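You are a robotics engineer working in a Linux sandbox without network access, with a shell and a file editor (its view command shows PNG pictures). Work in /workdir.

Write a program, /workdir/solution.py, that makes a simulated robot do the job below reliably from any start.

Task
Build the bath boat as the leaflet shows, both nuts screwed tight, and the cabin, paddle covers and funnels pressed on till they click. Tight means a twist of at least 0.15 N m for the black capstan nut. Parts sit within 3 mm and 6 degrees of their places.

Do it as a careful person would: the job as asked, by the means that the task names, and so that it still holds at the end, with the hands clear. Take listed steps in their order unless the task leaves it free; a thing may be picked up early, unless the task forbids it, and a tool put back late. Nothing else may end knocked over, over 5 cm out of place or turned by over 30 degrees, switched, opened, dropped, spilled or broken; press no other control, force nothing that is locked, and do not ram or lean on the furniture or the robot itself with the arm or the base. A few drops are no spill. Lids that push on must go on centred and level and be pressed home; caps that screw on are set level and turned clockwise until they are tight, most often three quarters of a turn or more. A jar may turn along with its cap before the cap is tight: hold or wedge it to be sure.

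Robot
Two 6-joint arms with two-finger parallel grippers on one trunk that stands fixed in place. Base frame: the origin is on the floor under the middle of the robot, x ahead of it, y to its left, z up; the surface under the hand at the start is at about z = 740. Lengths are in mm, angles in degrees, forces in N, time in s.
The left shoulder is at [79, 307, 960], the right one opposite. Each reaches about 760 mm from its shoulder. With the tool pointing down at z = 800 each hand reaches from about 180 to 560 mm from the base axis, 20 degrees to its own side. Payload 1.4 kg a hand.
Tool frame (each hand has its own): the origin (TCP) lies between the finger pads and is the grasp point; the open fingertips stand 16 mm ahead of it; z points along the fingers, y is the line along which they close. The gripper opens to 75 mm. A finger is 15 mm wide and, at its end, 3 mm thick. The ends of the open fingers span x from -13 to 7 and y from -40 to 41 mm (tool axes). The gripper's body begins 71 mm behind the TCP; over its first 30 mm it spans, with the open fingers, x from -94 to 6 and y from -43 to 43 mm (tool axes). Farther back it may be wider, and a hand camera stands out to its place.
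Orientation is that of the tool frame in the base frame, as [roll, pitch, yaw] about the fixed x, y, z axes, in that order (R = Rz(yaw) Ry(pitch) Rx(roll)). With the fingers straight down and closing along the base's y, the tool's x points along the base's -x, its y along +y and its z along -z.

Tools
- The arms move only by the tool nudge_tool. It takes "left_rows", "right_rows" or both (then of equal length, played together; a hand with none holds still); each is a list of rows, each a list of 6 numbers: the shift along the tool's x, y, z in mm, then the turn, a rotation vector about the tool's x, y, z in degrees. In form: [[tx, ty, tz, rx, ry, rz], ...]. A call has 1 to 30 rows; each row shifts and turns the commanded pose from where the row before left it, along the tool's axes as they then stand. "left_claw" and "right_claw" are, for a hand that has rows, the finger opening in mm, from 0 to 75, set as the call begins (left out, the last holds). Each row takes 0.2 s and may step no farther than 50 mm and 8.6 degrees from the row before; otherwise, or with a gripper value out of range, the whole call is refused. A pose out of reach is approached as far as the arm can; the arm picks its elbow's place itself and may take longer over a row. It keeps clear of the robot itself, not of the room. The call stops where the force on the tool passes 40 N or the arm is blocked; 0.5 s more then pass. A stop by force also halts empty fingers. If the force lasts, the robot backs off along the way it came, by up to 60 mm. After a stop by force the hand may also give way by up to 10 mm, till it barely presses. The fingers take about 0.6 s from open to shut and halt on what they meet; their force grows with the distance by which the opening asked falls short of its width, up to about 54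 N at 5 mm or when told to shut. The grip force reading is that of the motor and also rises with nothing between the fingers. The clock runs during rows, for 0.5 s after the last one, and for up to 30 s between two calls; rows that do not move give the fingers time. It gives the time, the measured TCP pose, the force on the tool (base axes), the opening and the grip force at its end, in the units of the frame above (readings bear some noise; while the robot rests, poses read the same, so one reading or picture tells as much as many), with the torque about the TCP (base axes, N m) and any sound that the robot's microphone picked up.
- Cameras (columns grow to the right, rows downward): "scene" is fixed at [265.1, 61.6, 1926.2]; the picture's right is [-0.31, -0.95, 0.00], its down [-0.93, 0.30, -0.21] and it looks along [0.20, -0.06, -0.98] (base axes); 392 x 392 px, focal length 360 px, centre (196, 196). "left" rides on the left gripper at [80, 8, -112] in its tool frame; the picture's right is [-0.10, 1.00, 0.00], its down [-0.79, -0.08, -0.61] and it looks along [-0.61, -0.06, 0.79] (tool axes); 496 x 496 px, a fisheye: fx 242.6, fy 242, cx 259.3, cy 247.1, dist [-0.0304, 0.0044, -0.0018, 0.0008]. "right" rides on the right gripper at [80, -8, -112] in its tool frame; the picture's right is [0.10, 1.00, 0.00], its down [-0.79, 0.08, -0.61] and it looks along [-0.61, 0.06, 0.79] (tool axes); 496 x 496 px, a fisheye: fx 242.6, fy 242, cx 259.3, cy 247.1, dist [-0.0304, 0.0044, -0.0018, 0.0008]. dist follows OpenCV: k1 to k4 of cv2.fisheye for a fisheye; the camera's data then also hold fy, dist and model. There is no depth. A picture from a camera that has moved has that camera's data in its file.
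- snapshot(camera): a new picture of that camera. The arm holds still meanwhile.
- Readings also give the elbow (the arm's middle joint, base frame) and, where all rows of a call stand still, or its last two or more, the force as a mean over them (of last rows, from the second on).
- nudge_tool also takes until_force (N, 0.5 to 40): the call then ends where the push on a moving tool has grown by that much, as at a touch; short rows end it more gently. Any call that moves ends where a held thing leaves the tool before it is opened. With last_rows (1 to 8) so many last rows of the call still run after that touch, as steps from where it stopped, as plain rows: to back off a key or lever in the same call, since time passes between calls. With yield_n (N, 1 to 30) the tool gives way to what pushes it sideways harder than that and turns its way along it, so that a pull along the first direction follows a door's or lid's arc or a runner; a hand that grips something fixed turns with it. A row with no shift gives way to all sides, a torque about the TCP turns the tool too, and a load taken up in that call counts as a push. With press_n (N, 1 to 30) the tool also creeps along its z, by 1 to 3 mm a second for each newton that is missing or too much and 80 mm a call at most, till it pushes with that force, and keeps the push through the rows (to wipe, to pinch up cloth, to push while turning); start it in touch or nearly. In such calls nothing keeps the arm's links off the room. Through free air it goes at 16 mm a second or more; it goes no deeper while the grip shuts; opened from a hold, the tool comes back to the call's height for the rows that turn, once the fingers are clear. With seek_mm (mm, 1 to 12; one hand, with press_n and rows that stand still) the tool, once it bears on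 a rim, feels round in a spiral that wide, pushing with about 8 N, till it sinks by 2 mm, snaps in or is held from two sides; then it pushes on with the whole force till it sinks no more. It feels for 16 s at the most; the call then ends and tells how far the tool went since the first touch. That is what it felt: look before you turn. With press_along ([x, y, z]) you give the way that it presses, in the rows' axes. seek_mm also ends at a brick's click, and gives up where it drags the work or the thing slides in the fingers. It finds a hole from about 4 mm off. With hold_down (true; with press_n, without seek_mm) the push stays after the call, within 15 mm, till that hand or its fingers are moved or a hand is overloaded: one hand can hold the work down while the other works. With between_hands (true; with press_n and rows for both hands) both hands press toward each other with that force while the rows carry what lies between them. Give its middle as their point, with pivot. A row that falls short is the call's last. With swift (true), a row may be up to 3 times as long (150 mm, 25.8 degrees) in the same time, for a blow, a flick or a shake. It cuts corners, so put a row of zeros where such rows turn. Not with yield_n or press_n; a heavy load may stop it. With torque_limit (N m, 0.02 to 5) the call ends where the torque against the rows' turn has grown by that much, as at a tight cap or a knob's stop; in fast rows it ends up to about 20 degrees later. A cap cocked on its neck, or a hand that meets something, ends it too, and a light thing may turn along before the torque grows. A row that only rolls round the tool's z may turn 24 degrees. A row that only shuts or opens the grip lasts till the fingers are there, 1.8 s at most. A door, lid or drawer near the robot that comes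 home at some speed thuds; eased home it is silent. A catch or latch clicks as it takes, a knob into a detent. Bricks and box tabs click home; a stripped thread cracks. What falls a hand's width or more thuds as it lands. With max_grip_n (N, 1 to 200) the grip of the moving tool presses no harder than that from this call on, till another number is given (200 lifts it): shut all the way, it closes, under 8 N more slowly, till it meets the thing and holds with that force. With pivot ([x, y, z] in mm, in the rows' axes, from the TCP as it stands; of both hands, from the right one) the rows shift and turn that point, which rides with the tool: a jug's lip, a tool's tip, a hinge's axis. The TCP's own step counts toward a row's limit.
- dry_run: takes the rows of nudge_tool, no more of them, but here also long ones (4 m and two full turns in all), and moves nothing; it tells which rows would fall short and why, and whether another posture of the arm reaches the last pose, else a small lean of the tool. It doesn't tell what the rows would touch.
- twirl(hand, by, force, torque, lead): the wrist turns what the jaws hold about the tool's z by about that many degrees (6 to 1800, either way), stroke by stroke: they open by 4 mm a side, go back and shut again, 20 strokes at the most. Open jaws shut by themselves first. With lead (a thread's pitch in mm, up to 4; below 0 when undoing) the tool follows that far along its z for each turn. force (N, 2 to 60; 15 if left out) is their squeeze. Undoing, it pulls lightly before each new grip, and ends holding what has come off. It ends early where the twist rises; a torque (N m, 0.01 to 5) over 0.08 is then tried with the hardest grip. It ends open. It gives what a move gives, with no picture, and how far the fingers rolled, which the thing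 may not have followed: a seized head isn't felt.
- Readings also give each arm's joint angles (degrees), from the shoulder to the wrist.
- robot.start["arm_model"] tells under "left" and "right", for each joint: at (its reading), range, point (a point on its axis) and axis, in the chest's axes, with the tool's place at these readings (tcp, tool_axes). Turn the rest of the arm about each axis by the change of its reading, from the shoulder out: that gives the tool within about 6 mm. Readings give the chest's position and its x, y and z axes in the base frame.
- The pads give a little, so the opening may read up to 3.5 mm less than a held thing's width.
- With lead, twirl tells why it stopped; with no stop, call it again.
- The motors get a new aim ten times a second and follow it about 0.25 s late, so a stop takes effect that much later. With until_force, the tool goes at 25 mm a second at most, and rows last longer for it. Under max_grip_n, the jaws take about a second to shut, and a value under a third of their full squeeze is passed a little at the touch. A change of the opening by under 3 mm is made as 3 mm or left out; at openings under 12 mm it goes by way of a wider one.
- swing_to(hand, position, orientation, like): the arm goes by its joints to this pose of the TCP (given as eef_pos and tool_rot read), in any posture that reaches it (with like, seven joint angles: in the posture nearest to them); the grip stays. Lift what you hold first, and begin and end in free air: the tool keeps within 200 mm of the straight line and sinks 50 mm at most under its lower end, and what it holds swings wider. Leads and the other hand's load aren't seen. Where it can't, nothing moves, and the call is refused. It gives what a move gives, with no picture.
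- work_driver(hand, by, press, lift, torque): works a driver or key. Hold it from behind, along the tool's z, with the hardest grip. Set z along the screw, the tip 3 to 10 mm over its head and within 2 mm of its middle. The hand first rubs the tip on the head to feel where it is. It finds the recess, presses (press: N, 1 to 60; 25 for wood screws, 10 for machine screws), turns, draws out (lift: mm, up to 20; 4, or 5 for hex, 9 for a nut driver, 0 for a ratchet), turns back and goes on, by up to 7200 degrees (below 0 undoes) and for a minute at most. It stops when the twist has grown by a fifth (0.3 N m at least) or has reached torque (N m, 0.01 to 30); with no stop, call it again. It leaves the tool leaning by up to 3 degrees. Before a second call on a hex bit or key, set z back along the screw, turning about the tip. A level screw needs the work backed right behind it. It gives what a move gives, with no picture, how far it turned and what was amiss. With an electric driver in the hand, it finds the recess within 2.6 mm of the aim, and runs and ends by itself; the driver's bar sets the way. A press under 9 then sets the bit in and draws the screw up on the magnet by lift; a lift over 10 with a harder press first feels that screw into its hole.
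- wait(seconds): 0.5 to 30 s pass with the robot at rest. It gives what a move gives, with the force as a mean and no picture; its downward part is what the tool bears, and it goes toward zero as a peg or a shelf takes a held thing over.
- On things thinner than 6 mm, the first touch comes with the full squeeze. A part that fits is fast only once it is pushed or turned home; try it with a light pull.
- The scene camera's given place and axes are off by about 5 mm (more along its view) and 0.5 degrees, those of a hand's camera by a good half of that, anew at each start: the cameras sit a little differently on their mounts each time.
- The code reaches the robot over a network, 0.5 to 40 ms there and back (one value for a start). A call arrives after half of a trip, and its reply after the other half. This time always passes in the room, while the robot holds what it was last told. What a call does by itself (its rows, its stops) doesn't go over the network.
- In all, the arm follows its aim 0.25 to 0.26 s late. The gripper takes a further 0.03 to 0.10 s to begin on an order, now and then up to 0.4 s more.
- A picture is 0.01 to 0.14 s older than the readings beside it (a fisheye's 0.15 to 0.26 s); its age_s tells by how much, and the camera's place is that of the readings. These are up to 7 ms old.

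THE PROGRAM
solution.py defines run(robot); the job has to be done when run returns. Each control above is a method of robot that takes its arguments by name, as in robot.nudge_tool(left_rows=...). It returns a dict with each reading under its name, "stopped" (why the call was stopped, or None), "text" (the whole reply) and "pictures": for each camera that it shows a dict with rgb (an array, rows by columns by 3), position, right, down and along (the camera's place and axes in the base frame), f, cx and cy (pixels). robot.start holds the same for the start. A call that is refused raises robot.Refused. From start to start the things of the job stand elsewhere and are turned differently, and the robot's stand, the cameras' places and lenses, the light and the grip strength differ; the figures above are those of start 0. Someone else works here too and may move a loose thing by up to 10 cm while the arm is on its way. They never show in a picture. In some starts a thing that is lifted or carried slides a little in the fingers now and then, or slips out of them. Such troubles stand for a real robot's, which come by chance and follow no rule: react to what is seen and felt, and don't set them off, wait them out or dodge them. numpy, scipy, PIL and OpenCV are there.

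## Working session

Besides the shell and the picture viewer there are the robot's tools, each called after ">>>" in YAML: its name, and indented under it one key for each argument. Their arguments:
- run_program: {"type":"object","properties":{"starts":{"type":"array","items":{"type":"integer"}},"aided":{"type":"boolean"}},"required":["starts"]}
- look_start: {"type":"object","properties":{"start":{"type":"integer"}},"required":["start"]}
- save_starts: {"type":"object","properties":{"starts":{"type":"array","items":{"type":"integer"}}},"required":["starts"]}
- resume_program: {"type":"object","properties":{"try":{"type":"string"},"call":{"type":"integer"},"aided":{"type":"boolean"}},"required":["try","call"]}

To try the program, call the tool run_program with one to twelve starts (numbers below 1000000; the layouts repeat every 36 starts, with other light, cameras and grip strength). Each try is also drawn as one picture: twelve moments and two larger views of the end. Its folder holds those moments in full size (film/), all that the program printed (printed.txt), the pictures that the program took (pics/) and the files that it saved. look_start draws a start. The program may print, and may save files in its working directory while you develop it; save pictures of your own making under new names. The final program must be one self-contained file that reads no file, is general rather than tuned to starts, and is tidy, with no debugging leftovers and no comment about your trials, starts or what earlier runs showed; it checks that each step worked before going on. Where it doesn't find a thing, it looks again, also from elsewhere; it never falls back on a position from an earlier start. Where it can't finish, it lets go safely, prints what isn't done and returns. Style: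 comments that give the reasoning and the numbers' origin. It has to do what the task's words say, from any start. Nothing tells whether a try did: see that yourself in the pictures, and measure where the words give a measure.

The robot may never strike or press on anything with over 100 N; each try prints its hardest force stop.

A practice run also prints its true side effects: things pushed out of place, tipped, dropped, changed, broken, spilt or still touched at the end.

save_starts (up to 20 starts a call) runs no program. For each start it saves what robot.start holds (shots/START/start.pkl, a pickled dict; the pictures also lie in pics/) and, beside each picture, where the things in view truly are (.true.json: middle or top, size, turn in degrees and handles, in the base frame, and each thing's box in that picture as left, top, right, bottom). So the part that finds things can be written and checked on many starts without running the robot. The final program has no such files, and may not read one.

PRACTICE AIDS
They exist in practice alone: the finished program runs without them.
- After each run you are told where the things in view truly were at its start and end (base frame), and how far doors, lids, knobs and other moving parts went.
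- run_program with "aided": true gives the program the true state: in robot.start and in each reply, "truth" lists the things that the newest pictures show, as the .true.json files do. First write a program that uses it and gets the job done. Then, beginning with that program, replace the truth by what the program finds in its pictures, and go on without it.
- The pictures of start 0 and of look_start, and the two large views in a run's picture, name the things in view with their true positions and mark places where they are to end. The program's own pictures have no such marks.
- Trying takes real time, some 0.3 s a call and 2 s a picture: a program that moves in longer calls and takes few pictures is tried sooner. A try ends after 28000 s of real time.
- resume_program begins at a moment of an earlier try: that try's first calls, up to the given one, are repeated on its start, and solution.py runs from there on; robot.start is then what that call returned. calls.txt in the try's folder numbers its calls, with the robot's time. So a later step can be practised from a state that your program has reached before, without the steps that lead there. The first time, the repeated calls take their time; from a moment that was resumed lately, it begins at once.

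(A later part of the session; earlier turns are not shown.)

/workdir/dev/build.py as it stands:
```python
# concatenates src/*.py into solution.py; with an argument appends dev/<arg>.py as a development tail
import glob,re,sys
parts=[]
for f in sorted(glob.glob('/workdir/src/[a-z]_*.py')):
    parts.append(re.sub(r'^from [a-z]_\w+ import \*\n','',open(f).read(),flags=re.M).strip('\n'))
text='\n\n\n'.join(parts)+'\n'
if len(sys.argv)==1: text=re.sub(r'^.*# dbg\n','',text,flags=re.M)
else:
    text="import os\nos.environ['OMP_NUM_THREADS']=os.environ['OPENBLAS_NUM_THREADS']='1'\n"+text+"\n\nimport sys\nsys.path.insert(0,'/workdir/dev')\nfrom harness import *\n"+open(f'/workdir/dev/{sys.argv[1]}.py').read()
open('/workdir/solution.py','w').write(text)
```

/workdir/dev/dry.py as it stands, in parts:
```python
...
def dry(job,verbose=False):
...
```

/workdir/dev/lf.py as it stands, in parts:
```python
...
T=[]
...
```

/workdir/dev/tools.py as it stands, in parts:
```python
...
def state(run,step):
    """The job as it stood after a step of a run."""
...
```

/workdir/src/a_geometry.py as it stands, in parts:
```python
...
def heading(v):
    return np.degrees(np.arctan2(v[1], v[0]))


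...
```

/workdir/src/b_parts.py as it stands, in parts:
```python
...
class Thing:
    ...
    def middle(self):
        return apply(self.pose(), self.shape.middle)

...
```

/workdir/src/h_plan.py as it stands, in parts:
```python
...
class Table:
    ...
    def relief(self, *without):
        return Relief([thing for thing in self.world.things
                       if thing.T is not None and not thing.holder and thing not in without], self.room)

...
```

View /workdir/runs/046_start30/film.png

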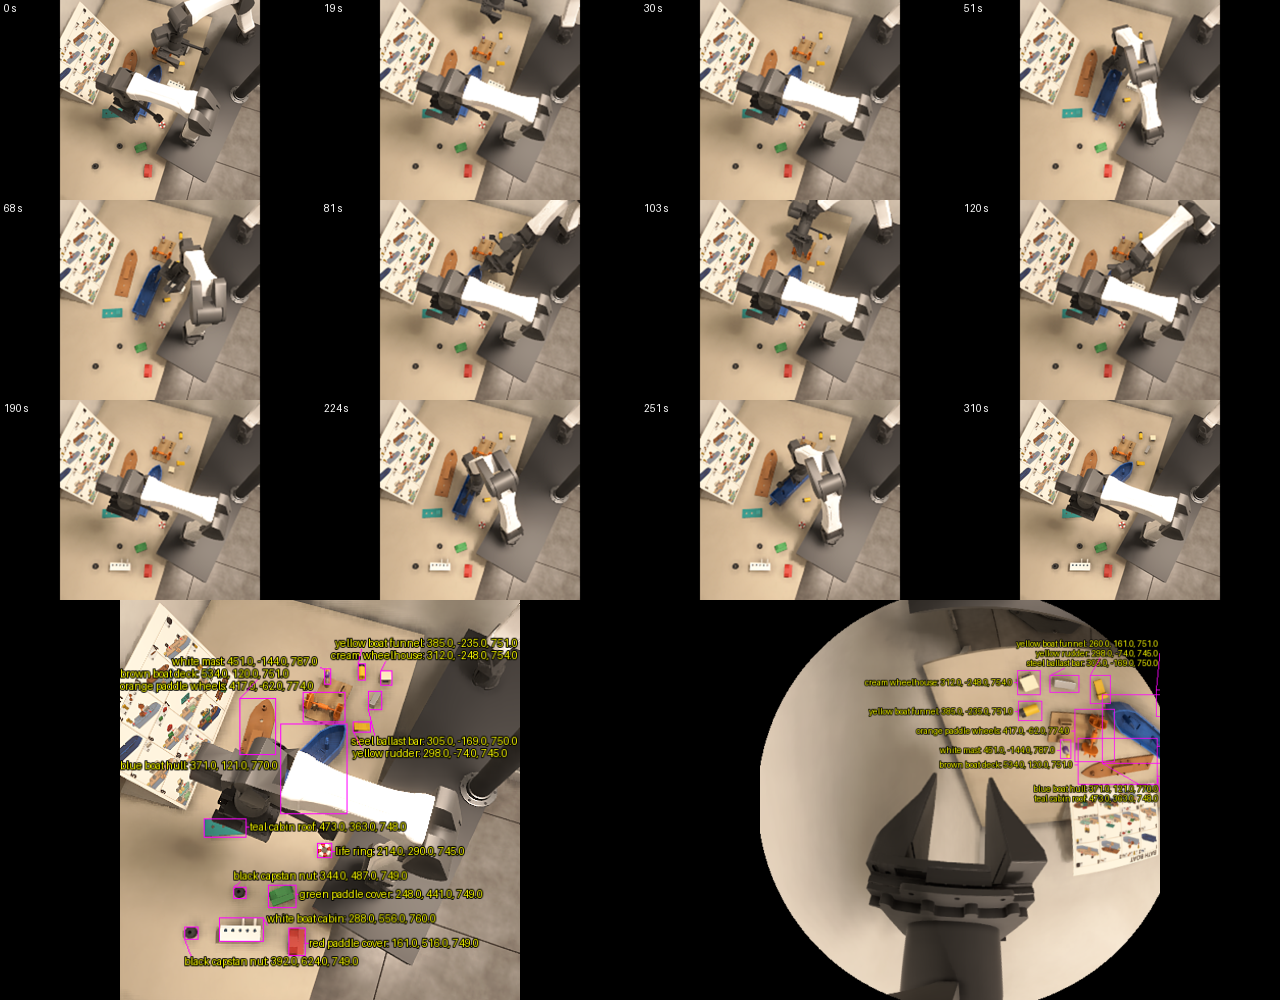

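```bash
cd /workdir; cat dev/dry.py; echo ------; cat dev/dry_real.py; echo -----; cat dev/tail_steps.py; echo ----; cat dev/tail_survey.py; echo ---; cat dev/tools.py
```

```text
"""Offline dry build: plans every step on a layout, moved to another layout's stand."""
from tools import *
import time,sys
runs=pickle.load(open('../tmp/layout_runs.pkl','rb'))
class Fine(Exception): pass
def make(a,b):
    job=state(runs[a],0)
    if a!=b:
        M=state(runs[b],0).part['leaflet'].T@inv(job.part['leaflet'].T)
        for t in job.things: t.T=M@t.T
        tb=job.table;i,j=np.mgrid[:GRID[0],:GRID[1]]
        P=apply(inv(M),np.stack([CORNER[0]+CELL*i,CORNER[1]+CELL*j,0*i+740.],-1).reshape(-1,3))
        corners=np.vstack([apply(t.T,t.shape.corners) for t in job.things if t.name!='leaflet'])
        tb.room=grown(convex_region(np.vstack([corners]+[x.shoulder for x in job.world.arms])),80)>0
        tb.ground=tb.ground[cells(P)].reshape(GRID)&(depth_in(tb.room)>40)
    return job
def extent(job):
    P=np.array([t.middle() for t in job.things if t.pinches])
    d=np.min([np.linalg.norm((P-a.shoulder)[:,:2],axis=1) for a in job.world.arms],0)
    return P[:,0].min(),d.min(),d.max()
def dry(job,verbose=False):
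    H=job.hands;log=[]
    def pick(thing,hold):
        a=hold.arm;thing.holder=a;a.held=thing;thing.T=inv(hold.pose);a.planned=hold;log.append(f'{a.side[0]}{hold.cost:.0f}'+(f's{hold.skew}' if hold.skew else ''))
    def put(thing,T): thing.holder.held=None;thing.holder=None;thing.T=T
    def drag(things,arm,touch,way):
        log.append('tow')
        for t in things: t.T=shift(*.85*way)@t.T;t.lost=False
    def fine(*a,**k): raise Fine
    H.pick,H.put_down,H.drag,H.use=pick,put,drag,fine
    out=[];bad=[]
    try: job.moor()
    except Setback as e:
        bad.append(f'moor: {e} {log}')
        for a in job.world.arms:
            if a.held: return out,bad
    for t in job.things: t.lost=False
    h=job.part['hull'].T;out.append(f'moor{h[:2,3].round()}{heading(h[:,0]):.0f}:'+','.join(log))
    for s in SLOTS:
        log.clear();t,b=job.part[s.part],job.part[s.base];at=t.middle()[:2].round()
        for k in range(3):
            try: job.fetch(t,b.T@s.T);break
            except Setback as e:
                log.append('SB');t.lost=False
                if k==2: bad.append(f'{s.part} {at}: {e} {log}')
                elif isinstance(e,OutOfReach) and len(job.boat)==1:
                    with suppress(Setback): job.moor()
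                    h=job.part['hull'].T;log.append(f'moor{h[:2,3].round()}{heading(h[:,0]):.0f}')
                for x in job.things: x.lost=False
        if t.holder: put(t,t.T)
        t.T=b.T@s.T;t.lost=False;job.boat.append(t)
        try:
            if s.screws: H.screw(t,s,b)
            if s.spot: H.press(t,s.spot)
        except Fine: pass
        except Setback as e: bad.append(f'{s.part}: {e}')
        if verbose or len(log)>3 or 'tow' in log or 'SB' in log or any('s' in l for l in log) or log and int(log[0][1:].split('s')[0])>17: out.append(f'{s.part}{at}:'+','.join(log))
    return out,bad
if __name__=='__main__':
    import io,contextlib
    rng=np.random.default_rng(int(sys.argv[1]));n=0
    while n<int(sys.argv[2]):
        a,b=rng.integers(26,size=2);job=make(a,b);e=extent(job)
        if e[0]<178 or e[1]<130 or e[2]>720: continue
        n+=1;t=time.time()
        with contextlib.redirect_stdout(io.StringIO()): out,bad=dry(job)
        print(a,b,np.round(e),round(time.time()-t),' '.join(out),*['\n   BAD '+x for x in bad],flush=True)
------
from dry import *
import dry as D,io,contextlib
D.SLOTS=SLOTS[:1]
for a in range(26):
    job=make(a,a);t=time.time()
    with contextlib.redirect_stdout(io.StringIO()): out,bad=dry(job,True)
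    m=state(runs[a],1).moored
    print(a,m[:2,3].round(),round(heading(m[:,0])),round(time.time()-t),' '.join(out),*['   BAD '+x for x in bad],flush=True)
-----
exec(open('/workdir/dev/spy.py').read())
class TooLong(BaseException): pass
def _guard(*a,**k):
    if REC[0].n>1900 or len(FAILED)>0 and REC[0].n>FN[0]+60: raise TooLong()
_wrap(World,'look',_guard)
def attempt(job,s):
    if job.part[s.base] not in job.boat: print('  SKIPPED');return
    try:
        while s in job.left: job.persist(job.advance)
        report(job,s)
    except Setback as e:
        print('  FAILED',s.part,e);FAILED.append(s.part);job.left[:]=[x for x in job.left if x is not s];FN[0]=FN[0] or REC[0].n
        job.hands.regroup()
        job.persist(job.withdraw)
FAILED=[];FN=[0]
def steps_of(job):
    return [('survey',lambda:(job.survey(),job.take_stock())),('moor',lambda:job.persist(job.moor))]+[(s.part,lambda s=s:attempt(job,s)) for s in SLOTS]+[('end',lambda:job.persist(job.withdraw))]
def run(robot): drive(robot,steps_of,int(open('/workdir/dev/last').read()));print('failed',FAILED)
----
def run(robot):
    np.set_printoptions(precision=2,suppress=True,linewidth=170)
    import contextlib
    job=Job(Recorder(robot))
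    with open('log.txt','w') as f, contextlib.redirect_stdout(f):
        job.survey()
    H=job.part['hull'].T;print(apply(H,[-17,0,30]),heading(H[:,0]),[a.calibration for a in job.world.arms])
---
from vis import *
from harness import *
from j_job import *
NAMES={'blue boat hull':['hull'],'steel ballast bar':['ballast bar'],'orange paddle wheels':['wheels'],'yellow rudder':['rudder'],'brown boat deck':['deck'],'teal cabin roof':['roof'],'cream wheelhouse':['wheelhouse'],'white mast':['mast'],'life ring':['life ring'],'black capstan nut':['first nut','second nut'],'red paddle cover':['red cover'],'green paddle cover':['green cover'],'white boat cabin':['cabin'],'yellow boat funnel':['first funnel','second funnel']}
def load(s):
    j=pickle.load(open(f'/workdir/tmp/job{s}.pkl','rb'))
    for p in j.pictures:
        p.rgb=p.raw.astype(np.float32)*(TABLE_RGB/p.table).astype(np.float32);p.rgb/=p.lighting()[...,None]
        p.T=p.arm.pose_at(p.q+p.play*np.eye(6)[0])@p.arm.mount
    for a in j.world.arms: a.q=a.parked
    return j
def truths(s):
    D={}
    for t in truth(s):
        D[[n for n in NAMES[t['name']] if n not in D][0]]=t
    return D
def true_poses(t,thing):
    c=np.array(t['centre']);n=thing.name;Z=turn(z=t['yaw']);Rs=[Z]
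    if 'cover' in n: Rs=[Z,Z@turn(z=180)]
    if t['tilt']>20:
        if 'funnel' in n: Rs=[turn(z=a)@turn(y=90) for a in range(0,360,15)]
        else: Rs=[Z@turn(x=a*t['tilt']) for a in(1,-1)]
    return [frame(R,c)@shift(*-thing.shape.middle) for R in Rs]
LEAF={0:(735,-146,-19),1:(585,195,8),2:(555,-80,-2),3:(630,155,0),4:(705,80,-4),6:(720,20,0),7:(705,15,-6),8:(805,108,6),9:(630,-100,-10),10:(555,-135,-6),11:(740,-125,-16),12:(590,150,2),13:(660,65,12),14:(655,-140,4),15:(685,-95,-2)}
def leaf(s):
    if s%36 in LEAF: x,y,a=LEAF[s%36];return shift(x,y,740)@turn(z=a)
def leaf_gap(L,P):
    x,y,z=apply(inv(L),P.reshape(-1,3)).T
    return np.maximum.reduce([(LEAN*z-x)*.866,np.abs(y)-212,z-262]).min()
def state(run,step):
    """The job as it stood after a step of a run."""
    st=pickle.load(open(f'/workdir/runs/{run}/state{step}.pkl','rb'))
    job=Job(SimpleNamespace(start=pickle.load(open('/workdir/shots/0/start.pkl','rb'))));job.world.P=st['P'];job.world.table=st['table']
    for a,v in zip(job.world.arms,st['arms']): vars(a).update(v)
    for t in job.things:
        if t.name in st['things']: t.T=st['things'][t.name];t.stands,t.lost=st['more'][t.name]
    job.table=Table.__new__(Table);vars(job.table).update(st['tab']);job.table.world=job.world
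    job.boat[:]=[job.part[n] for n in st['boat']];job.hands=Hands(job.world,job.table,job.boat);job.moored=st['moored']
    return job
def pictures_of(job,run,a,b):
    P=[]
    with open(f'/workdir/runs/{run}/calls.pkl','rb') as f:
        for i in range(b+1):
            n,kw,r=pickle.load(f)
            if i<a-3 or not isinstance(r,dict): continue
            if n=='snapshot':
                if i>=a:
                    job.world.robot=SimpleNamespace(snapshot=lambda camera:unpack(r));P.append(job.world.look(job.world.arms[kw['camera']=='right']));P[-1].n=i
            elif 'left_eef_pos' in r:
                for arm in job.world.arms: arm.read(r)
    return P
```

```bash
cd /workdir; cat src/b_parts.py | sed -n 95,232p; cat src/g_motion.py
```

```text
    s = Shape().cylinder(0, 0, 3.5, 0, 72, WHITE).cylinder(0, 0, 8, 45.7, 57, PURPLE)
    return s.cylinder(0, 0, 4.5, 72, 79, YELLOW, outlined=False).finish()


def holder_shape():
    """The wooden stand of the wheels and the mast, with its origin on the table under the wheels."""
    s = Shape(1.5).box(-38, 113, -41, 41, 0, PLATE, WOOD).box(68, 98, -26, -15, PLATE, 26, WOOD)
    for y in (-25, 25):
        s.box(-10, 10, y - 3, y + 3, PLATE, 40, WOOD).box(-4, 4, y - 3, y + 3, 31, 40, None)
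    return s.cylinder(*SOCKET, 7.3, PLATE, 22, WOOD).cylinder(*SOCKET, 4.1, PLATE, 22, None).finish()


def leaflet_shape():
    """An A3 card that leans on a prop, with its origin where its face meets the table; a little wider, to be safe."""
    return Shape(20).prism([(-3, 0), (270 * LEAN - 3, 270), (175, 270), (210, 0)], -222, 222, GLARE, turn(x=90)).finish()


def hand_shapes(opening):
    """The fingers, and the gripper's body as far as it hides things from the camera."""
    fingers = Shape(1.5)
    for side in (1, -1):
        rings = [[(x, side * (opening / 2 + y), z) for x, y in ((back, 0), (front, 0), (front, thick), (back, thick))]
                 for z, back, front, thick in FINGER]
        for low, high in zip(rings, rings[1:]):
            fingers.loft(low, high, HAND)
    return fingers.finish()


HAND_BODY = Shape(20).box(-94, 9, -62, 62, -240, -54, HAND).finish()
HAND_CAMERA = Shape(20).box(9, 105, -30, 30, -150, -92, HAND).finish()


def resting(shape, R):
    """The pose in which a shape, turned by R, lies on the plane z = 0 with its middle over the origin."""
    middle = apply(R, shape.middle)
    return shift(-middle[0], -middle[1], -apply(R, shape.corners)[:, 2].min()) @ R


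class Thing:
    """A body with a pose: in the base frame, or in the tool's frame while an arm holds it.

    colours: those that give it away in a picture. rests: the ways it is laid down; tumbles: those it may fall into.
    folds: how often it looks the same in a turn about its own z (0: round). perch: its height on the holder.
    pinches: where the fingers can take it, as (middle, the axis they close along, width, how poor a hold that is).
    """

    def __init__(self, name, shape, colours=(), pinches=(), rests=(turn(),), tumbles=(), folds=1, perch=0.0):
        self.name, self.shape, self.colours, self.pinches, self.folds = name, shape, colours, pinches, folds
        self.rests, self.tumbles = ([resting(shape, R) for R in ways] for ways in (rests, tumbles))
        self.perches = [raised(resting(shape, turn()), perch)] * bool(perch)
        self.stands = self.perches or self.rests   # how it is looked for
        self.symmetries = np.array([turn(z=angle) for angle in np.arange(0, 360, 360 / (folds or 36))])
        if name == 'wheels':
            self.symmetries = np.array([turn(y=angle) @ S for angle in range(0, 360, 15) for S in self.symmetries])
        side = np.sort(shape.high - shape.low)
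        self.least = 0.04 * side[1] * side[2] if name in ('mast', 'life ring') else 0.15 * side[0] * side[2]
        self.T, self.holder, self.states, self.lost, self.tumbled = None, None, None, False, False

    def pose(self):
        return self.holder.pose() @ self.T if self.holder else self.T

    def middle(self):
        return apply(self.pose(), self.shape.middle)

    def axle(self):
        """The direction about which it can roll as it lies; zero if it can't."""
        return self.T[:3, 2] * (not self.folds and abs(self.T[2, 2]) < 0.5)


def kit():
    X, Y, Z = 0, 1, 2
    level, port, starboard, keel_up = (turn(x=angle) for angle in (0, -90, 90, 180))
    nut = nut_shape(), [BLACK], [((0, 0, 13), X, 26, 0), ((0, 0, 9.5), Z, 19, 1)], [level], [starboard], 0
    funnel = (funnel_shape(), [YELLOW], [((0, 0, z), X, 21.2, cost) for z, cost in ((31, 0), (14, 2), (38, 4), (4, 4))]
              + [((0, 0, 21), Z, 42, 1)], [level, starboard], [keel_up], 0)
    # High up, where a cover's arch is narrower than its block; the farther outboard, the more room beside the cabin.
    cover = ([((0, y, z), X, 56, cost) for y, z, cost in ((9, 15.5, 0), (6, 15.5, 0.15), (3, 15.5, 0.5), (12, 8, 2))]
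             + [((0, 0, 11), Y, 36.5, 0.3), ((0, 0, 9), Z, 18.1, 1)], [level], [port, starboard, keel_up])
    return [
        Thing('hull', hull_shape(), [BLUE], [((x, y, 30), Y, 4, 0) for x in (-26, 6) for y in (-35, 35)]),
        Thing('deck', deck_shape(), [BROWN],
              [((-8, 0, 14), Y, 30, 0)] + [((-10, y, 12.8), X, 35.8, 2) for y in (-29.5, 29.5)]),
        Thing('wheels', wheels_shape(), [ORANGE], [((0, 0, 0), X, 12.8, 0)], folds=2, perch=10),
        Thing('rudder', rudder_shape(), [YELLOW], [((0, 1.7, 42.7), X, 27, 0), ((0, 0, 42.7), Y, 12.8, 1), ((0, 0, 4), X, 23, 1)],
              [turn(x=82)], [turn(y=87), keel_up], 2),
        Thing('cabin', cabin_shape(), [WHITE], [((0, 0, 28), Y, 39, 0), ((-16, 0, 47), X, 35.6, 1)]
              + [((15, y, CABIN / 2), Z, CABIN, 1) for y in (-14, 14)], [level, starboard, port]),
        Thing('green cover', cover_shape(GREEN), [GREEN], *cover),
        Thing('red cover', cover_shape(RED), [RED], *cover),
        # On its back the roof rests on its block and its aft edge. Stood nearly on end, it falls right side up.
        Thing('roof', roof_shape(), [TEAL], [((31.6, 0, 12), axis, 20.2, 0) for axis in (X, Y)] + [((42, 0, 2.5), Y, 48, 2)],
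              tumbles=[turn(y=188), turn(y=-82)]),
        Thing('first nut', *nut),
        Thing('second nut', *nut),
        Thing('first funnel', *funnel),
        Thing('second funnel', *funnel),
        Thing('life ring', ring_shape(), [RED], [((0, 0, 5.1), X, 35, 0)], folds=0),
        Thing('mast', mast_shape(), [PURPLE], [((0, 0, 51.3), X, 16, 0)], [turn(x=85)], folds=0, perch=PLATE),
        # Held any lower, the fingertips come down on the rim of the bar's pocket.
        Thing('ballast bar', bar_shape(), [STEEL], [((0, 0, 17.5), Y, 17.6, 0), ((0, 0, 17.5), X, 50, 0.5)], folds=2),
        Thing('wheelhouse', wheelhouse_shape(), [CREAM], [((0, 0, 25), X, 31, 0), ((0, 0, 8), X, 28, 2)],
              tumbles=[turn(x=87), keel_up], folds=4),
        Thing('holder', holder_shape()),
        Thing('leaflet', leaflet_shape())]


class Slot:
    """Where a part belongs: its pose on the part below, and how far it slides down to get there.

    A part that clicks has a spot to press on, right over what it clicks onto.
    within: how many mm and degrees off it may look, of the 3 and 6 that the task allows.
    """

    def __init__(self, part, base, T, depth, spot=None, within=(2.7, 5)):
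        self.part, self.base, self.T, self.depth, self.spot, self.within = part, base, T, depth, spot, within
        self.screws = 'nut' in part
        self.rest = 7.5 if self.screws else 2 if spot else 0   # the last of the way, which takes turning or pressing


# The leaflet's steps, in its order.
SLOTS = (
    Slot('rudder', 'hull', shift(-166, 0, RIM - 34.6), 34.6),
    Slot('wheels', 'hull', shift(-10, 0, 30.8), 33),
    Slot('ballast bar', 'hull', shift(31, 0, 3.8), 6, within=(1.8, 3)),   # on its pocket's rim it may look only 2.3 off
    Slot('deck', 'hull', shift(z=RIM), 20.3),
    Slot('first nut', 'hull', shift(POSTS[0], 0, RIM + DECK), 14.5),
    Slot('second nut', 'hull', shift(POSTS[1], 0, RIM + DECK), 14.5),
    Slot('cabin', 'deck', shift(-6, 0, DECK), 12, (11, 0, CABIN)),
    Slot('green cover', 'deck', shift(-10, -40.4, DECK), 8.7, (0, 10, 16.5)),
    Slot('red cover', 'deck', shift(-10, 40.4, DECK) @ turn(z=180), 8.7, (0, 10, 16.5)),
    Slot('roof', 'cabin', shift(1, 0, CABIN), 19),
    Slot('first funnel', 'cabin', shift(PEGS[0], 0, CABIN + ROOF), 14, (0, 0, 42)),
    Slot('second funnel', 'cabin', shift(PEGS[1], 0, CABIN + ROOF), 14, (0, 0, 42)),
    Slot('wheelhouse', 'roof', shift(32, 0, ROOF), 11),
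    Slot('life ring', 'deck', shift(-127, 0, DECK), 13),
    Slot('mast', 'deck', shift(112, 0, DECK), 14, within=(2.7, 2.2)))   # leaning in its socket, its top is 7 mm off
# Once the deck is on, the fingers have no room beside the rudder: it is let go halfway in, and slides home by itself.
RUDDER_HALFWAY = Slot('rudder', 'hull', shift(-166, 0, RIM - 17), 17)
from f_search import *

# -------------------------------------------------------------------- motion

SHELF = 145     # the hand keeps this far ahead, off the shelf under the robot's chest
CELL, CORNER, GRID = 2.0, np.array([100.0, -760.0]), (400, 760)   # the map of the table


def finger_points():
    """Points all over the shut fingers, closest together near their tips."""
    z = np.array([16, 13, 10, 6, 2, -3, -8, -14, -20, -27, -34, -41, -49, -57, -68.0])
    sections = np.array(FINGER)[::-1]
    front, thick = (np.interp(z, sections[:, 0], sections[:, k]) for k in (2, 3))
    back = np.interp(z, [-54, -11, 4, 16], [-94, -28.2, -17.1, -5.9])   # their backs flare out, unseen by the hand's camera
    return np.vstack([np.c_[back + a * (front - back), side * (0.01 + b * thick), z]
                      for side in (1, -1) for a in (0, 0.33, 0.67, 1) for b in (0, 1)])


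def body_points():
    """Points on the gripper's body and on its camera, which stands out by 15 mm beyond its lens."""
    def skin(low, high, step):
        grid = np.stack(np.meshgrid(*[np.linspace(a, b, int((b - a) / step) + 2) for a, b in zip(low, high)]), -1).reshape(-1, 3)
        return grid[((grid == low) | (grid == high)).any(1)]
    camera = apply(shift(80, 0, -112) @ turn(y=-37.7), skin((-17, -28, -25), (17, 28, 5), 20))
    return np.vstack([skin((-94, -46, -205), (8, 46, -71), 30), camera])


FINGER_POINTS, BODY_POINTS = finger_points(), body_points()


def fingers_at(T, opening):
    """The fingers' points for a stack of poses, with one opening or one for each."""
    spread = np.sign(FINGER_POINTS[:, 1:2]) * np.reshape(opening, (-1, 1, 1)) / 2
    return apply(T, FINGER_POINTS) + spread * T[:, None, :3, 1]


def cells(points):
    index = np.rint((points[..., :2] - CORNER) / CELL).astype(int)
    return np.clip(index[..., 0], 0, GRID[0] - 1), np.clip(index[..., 1], 0, GRID[1] - 1)


def grown(image, mm):
    size = 2 * int(mm / CELL) + 1
    return cv2.dilate(image, cv2.getStructuringElement(cv2.MORPH_ELLIPSE, (size, size)))


def convex_region(points):
    mask = np.zeros(GRID, np.uint8)
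    return cv2.fillConvexPoly(mask, cv2.convexHull(np.stack(cells(points)[::-1], -1).astype(np.int32)), 1)


def depth_in(mask):
    """How far each cell lies inside a region, in mm."""
    return CELL * cv2.distanceTransform(mask.astype(np.uint8), cv2.DIST_L2, 5)


class Relief:
    """The heights of these things over the table's map; endless outside the room."""

    def __init__(self, things, room):
        self.height = np.full(GRID, TABLE_Z, np.float32)
        for thing in things:
            i, j = cells(apply(thing.T, thing.shape.corners))
            i, j = np.mgrid[i.min():i.max() + 1, j.min():j.max() + 1].reshape(2, -1)
            eye, R = thing.middle() + 1e5 * UP, thing.T[:3, :3]
            rays = unit(np.c_[CORNER + CELL * np.c_[i, j], 0 * i + TABLE_Z] - eye)
            top = eye[2] + rays[:, 2] * thing.shape.cast(apply(inv(thing.T), eye), rays @ R, UP @ R)[0]
            self.height[i, j] = np.maximum(self.height[i, j], top)
        self.room, self.grown = room, {mm: grown(self.height, mm) for mm in (2, 6, 14)}
        self.leaflet = next((thing.T for thing in things if thing.name == 'leaflet'), None)

    def over(self, points, margin):
        """The least height of each set of points over whatever lies within the margin beside them."""
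        return (points[..., 2] - self.grown[margin][cells(points)]).min(-1)

    def admits(self, arm, T):
        """For a stack of poses: whether the gripper's body is clear of things, walls and the other hand."""
        points = apply(T, BODY_POINTS)
        inside = self.room[cells(points)] & (points[..., 0] > SHELF) & (arm.sign * points[..., 1] > -260)
        return inside.all(-1) & (self.over(points, 14) > 5)


def load_points(arm, T):
    """Points on the hand and on what it holds, for a stack of poses."""
    points = [apply(T, BODY_POINTS), fingers_at(T, arm.opening)]
    if arm.held:
        points.append(apply(T @ arm.held.T, np.vstack([arm.held.shape.skeleton, arm.held.shape.corners])))
    return np.concatenate(points, axis=1)


def arm_points(arm, T):
    """Fewer of those points, and some round the links from the elbow on, which are about 60 mm thick."""
    joints = arm.chain(arm.joints_for(T))[1]
    axis = np.concatenate([np.linspace(joints[:, 2], joints[:, 3], 7, axis=1), joints[:, 3:5].mean(1, keepdims=True)], axis=1)
    return np.concatenate([load_points(arm, T)[:, ::2]] + [axis + 30 * way for way in np.r_[np.eye(3), -np.eye(3)]], axis=1)


def skirting(arm, leaflet, T):
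    """The leaflet is too tall to pass over. A row of poses that comes within 30 mm of it is drawn back before its plane."""
    x, y, z = apply(inv(leaflet), load_points(arm, T)).T
    depth = np.maximum(x - LEAN * z + 30, 0)
    if not (depth * (np.abs(y) < 245))[:, 1:-1].any():
        return T
    back = frame(None, -np.outer(depth.max(0), leaflet[:3, 0])) @ T
    return np.concatenate([np.linspace(T[0], back[0], 4), back[1:-1], np.linspace(back[-1], T[-1], 4)])


def way_to(arm, relief, goal):
    """The joints' path to a pose: up as far as the things along the way call for, across by the joints, and down."""
    start, end = arm.q, arm.joints_for(goal)
    count = int(np.abs((end - start) * [1, 1, 1, 1, 1, 0.6]).max() / 3.5) + 2
    T = arm.pose_at(np.linspace(start, end, count))
    if relief.leaflet is not None:
        T = skirting(arm, relief.leaflet, T)
    points = load_points(arm, T)
    lowest = points[..., 2].min(1)
    lack = np.minimum(20 - relief.over(points, 14), TABLE_Z + 150 - lowest)   # the finished boat is 127 mm high
    if np.linalg.norm((T[-1] - T[0])[:2, 3]) > 80:   # a part may have been moved unseen; the tallest stands 53 mm high
        lack = np.maximum(lack, TABLE_Z + 68 - lowest)
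    lift = np.maximum((lowest + lack).max() - lowest, 0) * (lack.max() > 0)
    T[1:-1, 0, 3] += np.maximum(SHELF + 60 - points[1:-1, :, 0].min(1), 0)

    def upright(pose, height):
        return [raised(pose, h) for h in np.linspace(0, height, int(height / 20) + 2)]
    poses = np.array(upright(T[0], lift[0])[1:] + [raised(*pair) for pair in zip(T[1:-1], lift[1:-1])]
                     + upright(T[-1], lift[-1])[::-1])
    path, wanted = np.clip(arm.joints_for(poses), LOWEST, HIGHEST), load_points(arm, poses)[..., 2].min(1)
    for _ in range(12):   # where the joints don't get as high with that posture of the hand, the shoulder makes up for it
        path[:, 1] -= np.maximum(wanted - load_points(arm, arm.pose_at(path))[..., 2].min(1), 0) / 12
    return path


def travel(arm, relief, goal, claw=None):
    arm.follow(way_to(arm, relief, goal), claw, speed=0.7 if arm.held else 1.0)


def viewpoints(arm, target, distance, count=800):
    """Tool poses from which the camera sees the target from that distance, just beyond the fingertips."""
    pitch, side, roll = np.random.default_rng(0).uniform((130, -30, -100), (200, 30, 100), (count, 3)).T
    R = about(2, heading(target - arm.shoulder) + 0 * roll) @ about(1, pitch) @ about(0, side) @ about(2, roll)
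    T = frame(R, target - R @ apply(arm.mount, distance * unit([0, -0.4, 1])))
    return T[arm.margin(arm.joints_for(T)) > 4]


def vantage(world, relief, arm, base, poses):
    """A path for the idle arm to where its camera sees the part in this arm's hand go onto its base, or None.

    One camera can't tell depth to a millimetre, so the two lines of sight should cross at right angles.
    The idle arm keeps 62 mm from this one in all of its poses, of which the first is the one to be seen;
    more if the robot has found that too little.
    """
    watcher, thing = world.other(arm), arm.held
    apart = 62 + 20 * (arm.clashes + watcher.clashes)
    target = apply(poses[0] @ thing.T, thing.shape.middle)
    busy = cKDTree(arm_points(arm, np.array(poses)).reshape(-1, 3))

    def clear(T):
        return np.isinf(busy.query(arm_points(watcher, T), distance_upper_bound=apart)[0]).all(1)
    q = np.random.default_rng(0).uniform(LOWEST + 3, HIGHEST - 3, (60000, 6))
    q[:, 0] = heading(target - watcher.shoulder) + 20 * watcher.sign + 0.4 * q[:, 0]
    T = watcher.pose_at(q[np.abs(q[:, 1:4].sum(1) - 150) < 55])
    camera = T @ watcher.mount
    sight = target - camera[:, :3, 3]
    crossing = np.linalg.norm(np.cross(unit(sight), unit(target - (poses[0] @ arm.mount)[:3, 3])), axis=1)
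    merit = crossing * np.minimum(-unit(sight)[:, 2], 0.5) / np.maximum(np.linalg.norm(sight, axis=1), 170)
    merit *= ((unit(sight) * camera[:, :3, 2]).sum(1) > 0.78) & (T[:, 2, 3] > TABLE_Z + 40)
    k = np.argsort(-merit)[:min(1200, (merit > 0).sum())]
    k = k[relief.admits(watcher, T[k]) & (relief.over(fingers_at(T[k], 75), 14) > 25) & clear(T[k])
          & (apply(T[k], BODY_POINTS)[..., 0].min(1) > 190)]
    k = k[::1 + len(k) // 160][:80]
    scene = [(thing.shape, poses[0] @ thing.T), (base.shape, base.T)]
    scene += [(shape, poses[0]) for shape in (world.fingers_of(arm), HAND_BODY, HAND_CAMERA)]
    scene += [(other.shape, other.T) for other in world.things if other.T is not None and other not in (thing, base)
              and np.linalg.norm(other.middle() - target) < other.shape.radius + 100]
    own = [(shape, inv(watcher.mount)) for shape in (world.fingers_of(watcher), HAND_BODY)]
    lens = world.lenses[watcher.side]
    notes = {}   # dbg
    for i in k:   # the length of outline that would show, of the part and of its base
        lens.T = camera[i]
        seen = [(shape, inv(lens.T) @ pose) for shape, pose in scene]
        lengths = [Edges(lens, *seen[n], own + seen[:n] + seen[n + 1:], 4).weight.sum() + 1 for n in (0, 1)]
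        merit[i] *= min(lengths) / (min(lengths) + 100)
        notes[i] = np.round(lengths)   # dbg
    for i in k[np.argsort(-merit[k])][:30]:
        path = way_to(watcher, relief, T[i])
        if clear(watcher.pose_at(path)).all():
            print('   vantage', len(k), notes[i], crossing[i].round(2), int(np.linalg.norm(sight[i])), int(-sight[i, 2]))   # dbg
            return path
    print('   no vantage', len(k))   # dbg
    return None
```

```bash
cd /workdir; echo 0 > dev/last; python3 dev/build.py tail_steps; sed -n 1,94p src/b_parts.py | grep -n -A8 "def wheelhouse_shape\|def rudder_shape"; cat dev/lf.py
```

```text
38:def rudder_shape():
39-    return Shape().box(-11.5, 11.5, -1.4, 1.4, 0, 35.1, YELLOW).box(-13.5, 13.5, -6.4, 6.4, 35.1, 47, YELLOW).finish()
40-
41-
42-def wheels_shape():
43-    s = Shape().cylinder(0, 0, 3, -39, 39, ORANGE, turn(x=90)).cylinder(0, 0, 6.7, -13.8, 13.8, ORANGE, turn(x=90))
44-    for side in (90, -90):   # the paddles may stand at any angle, so the space they sweep has no set colour
45-        s.cylinder(0, 0, 23.5, 42.3, 54, GLARE, turn(x=side), False).cylinder(0, 0, 24, 39, 42.3, ORANGE, turn(x=side))
46-    return s.finish()
--
83:def wheelhouse_shape():
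84-    s = Shape().box(-14, 14, -14, 14, 0, 25.5, CREAM).box(-15.5, 15.5, -15.5, 15.5, 25.5, 28, CREAM)
85-    for angle in range(0, 360, 90):
86-        s.box(14, 14.3, -9, 9, 12.2, 21.1, PANE, turn(z=angle))
87-    return s.finish()
88-
89-
90-def ring_shape():
91-    return Shape().torus(12.4, 5.1, 5.1, STRIPED).finish()
# overlays first and last film frames of a batch: red = start, cyan = end
import sys,glob,cv2,numpy as np
T=[]
for d in sorted(glob.glob(f'/workdir/runs/{sys.argv[1]}_start*')):
    F=sorted(f for f in glob.glob(d+'/film/*.png') if f.split('/')[-1][:2].isdigit())
    F=[f for f in F if cv2.imread(f).shape==cv2.imread(F[0]).shape]
    a,b=[cv2.imread(f,0) for f in (F[0],F[-1])]
    im=cv2.resize(np.dstack([b,b,a]),(480,int(480*a.shape[0]/a.shape[1])),interpolation=cv2.INTER_AREA)
    cv2.putText(im,d.split('start')[-1],(5,20),0,0.7,(0,255,255),2);T.append(im)
while len(T)%4: T.append(T[0]*0)
cv2.imwrite('/workdir/tmp/m.png',np.vstack([np.hstack(T[i:i+4]) for i in range(0,len(T),4)]))
```

>>> run_program:
  starts: [30]
  aided: true

```text
start 30: the program ran to its end; ended at 122 s after 62 calls; force stops 0; side effects: none; picture: runs/047_start30/film.png
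truly, at the start (base frame, mm): blue boat hull middle [365.0, 173.0, 770.0], turned -81.0 degrees; steel ballast bar middle [305.0, -169.0, 750.0], turned 92.0 degrees; orange paddle wheels middle [417.0, -62.0, 774.0], turned -84.0 degrees; yellow rudder middle [298.0, -74.0, 745.0], turned 123.0 degrees; brown boat deck middle [534.0, 120.0, 751.0], turned -71.0 degrees; teal cabin roof middle [473.0, 363.0, 748.0], turned -147.0 degrees; cream wheelhouse middle [321.0, -5.0, 754.0], turned -162.0 degrees; white mast middle [451.0, -144.0, 787.0], turned -84.0 degrees; life ring middle [214.0, 290.0, 745.0], turned -72.0 degrees; black capstan nut middle [344.0, 487.0, 749.0], turned 120.0 degrees; black capstan nut middle [392.0, 624.0, 749.0], turned -95.0 degrees; red paddle cover middle [161.0, 516.0, 749.0], turned -63.0 degrees; green paddle cover middle [248.0, 441.0, 749.0], turned 51.0 degrees; white boat cabin middle [251.0, 65.0, 760.0], turned 3.0 degrees; yellow boat funnel middle [260.0, 161.0, 751.0], turned 75.0 degrees; yellow boat funnel middle [385.0, -235.0, 751.0], turned 126.0 degrees
truly, at the end (base frame, mm): blue boat hull middle [365.0, 173.0, 770.0], turned -81.0 degrees; steel ballast bar middle [305.0, -169.0, 750.0], turned 92.0 degrees; orange paddle wheels middle [417.0, -62.0, 774.0], turned -84.0 degrees; yellow rudder middle [298.0, -74.0, 745.0], turned 123.0 degrees; brown boat deck middle [534.0, 120.0, 751.0], turned -71.0 degrees; teal cabin roof middle [473.0, 363.0, 748.0], turned -147.0 degrees; cream wheelhouse middle [321.0, -5.0, 754.0], turned -162.0 degrees; white mast middle [451.0, -144.0, 787.0], turned -84.0 degrees; life ring middle [214.0, 290.0, 745.0], turned -72.0 degrees; black capstan nut middle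 [344.0, 487.0, 749.0], turned 120.0 degrees; black capstan nut middle [392.0, 624.0, 749.0], turned -95.0 degrees; red paddle cover middle [161.0, 516.0, 749.0], turned -63.0 degrees; green paddle cover middle [248.0, 441.0, 749.0], turned 51.0 degrees; white boat cabin middle [251.0, 65.0, 760.0], turned 3.0 degrees; yellow boat funnel middle [260.0, 161.0, 751.0], turned 75.0 degrees; yellow boat funnel middle [385.0, -235.0, 751.0], turned 126.0 degrees
0:62
failed []
```

```bash
cd /workdir/dev; export OMP_NUM_THREADS=1; python3 lf.py 046; cp ../tmp/m.png ../tmp/lf046.png; cat > t30.py <<'E'
from dry import *
job=state('047_start30',0)
for t in job.things: print(t.name,t.middle().round(),round(heading(t.T[:,0])))
tb=job.table
R=tb.relief()
im=np.dstack([tb.room*80,tb.ground*120,np.clip((R.height-740)*4+(R.height>740)*80,0,255)]).astype(np.uint8)[::-1,::-1]
cv2.imwrite('../tmp/m.png',cv2.resize(im,None,fx=1.5,fy=1.5))
t=time.time();out,bad=dry(job,True);print(time.time()-t,out,bad)
E
python3 t30.py
```

```text
hull [375. 177. 770.] -80
deck [544. 126. 750.] -71
wheels [429. -58. 774.] 97
rudder [310. -71. 745.] 123
cabin [262.  68. 760.] 4
green cover [255. 444. 749.] 52
red cover [167. 518. 749.] 117
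roof [480. 369. 748.] -146
first nut [349. 490. 749.] 0
second nut [396. 628. 749.] 0
first funnel [ 399. -232.  750.] 30
second funnel [269. 164. 751.] 131
life ring [222. 292. 745.] 0
mast [ 465. -139.  788.] 0
ballast bar [ 318. -167.  750.] 93
wheelhouse [333.  -1. 754.] 19
holder [434. -94. 760.] -83
leaflet [744. 214. 875.] 16
   berth 162.8
   berth 157.8
   berth 157.8
   screw left 80 180 3.05204697600979 3.75
   screw left 60 180 3.057384067000512 3.75
81.43045377731323 ['moor[378. 108.]-102:l1,r0,l0', 'rudder[310. -71.]:SB,moor[378. 108.]-102,SB,moor[378. 108.]-102,SB', 'wheels[429. -58.]:l0', 'ballast bar[ 318. -167.]:r2', 'deck[544. 126.]:l1', 'first nut[349. 490.]:l0', 'second nut[396. 628.]:l0', 'cabin[292. 560.]:l7,l0', 'green cover[255. 444.]:l6,r2', 'red cover[167. 518.]:l12,l1', 'roof[480. 369.]:l1', 'first funnel[ 399. -232.]:r8,l5', 'second funnel[269. 164.]:l9,l5', 'wheelhouse[256.  -4.]:l1', 'life ring[222. 292.]:l4', 'mast[ 465. -139.]:r0'] ["rudder [310. -71.]: no hand can bring the rudder to its place ['SB', 'moor[378. 108.]-102', 'SB', 'moor[378. 108.]-102', 'SB']"]
```

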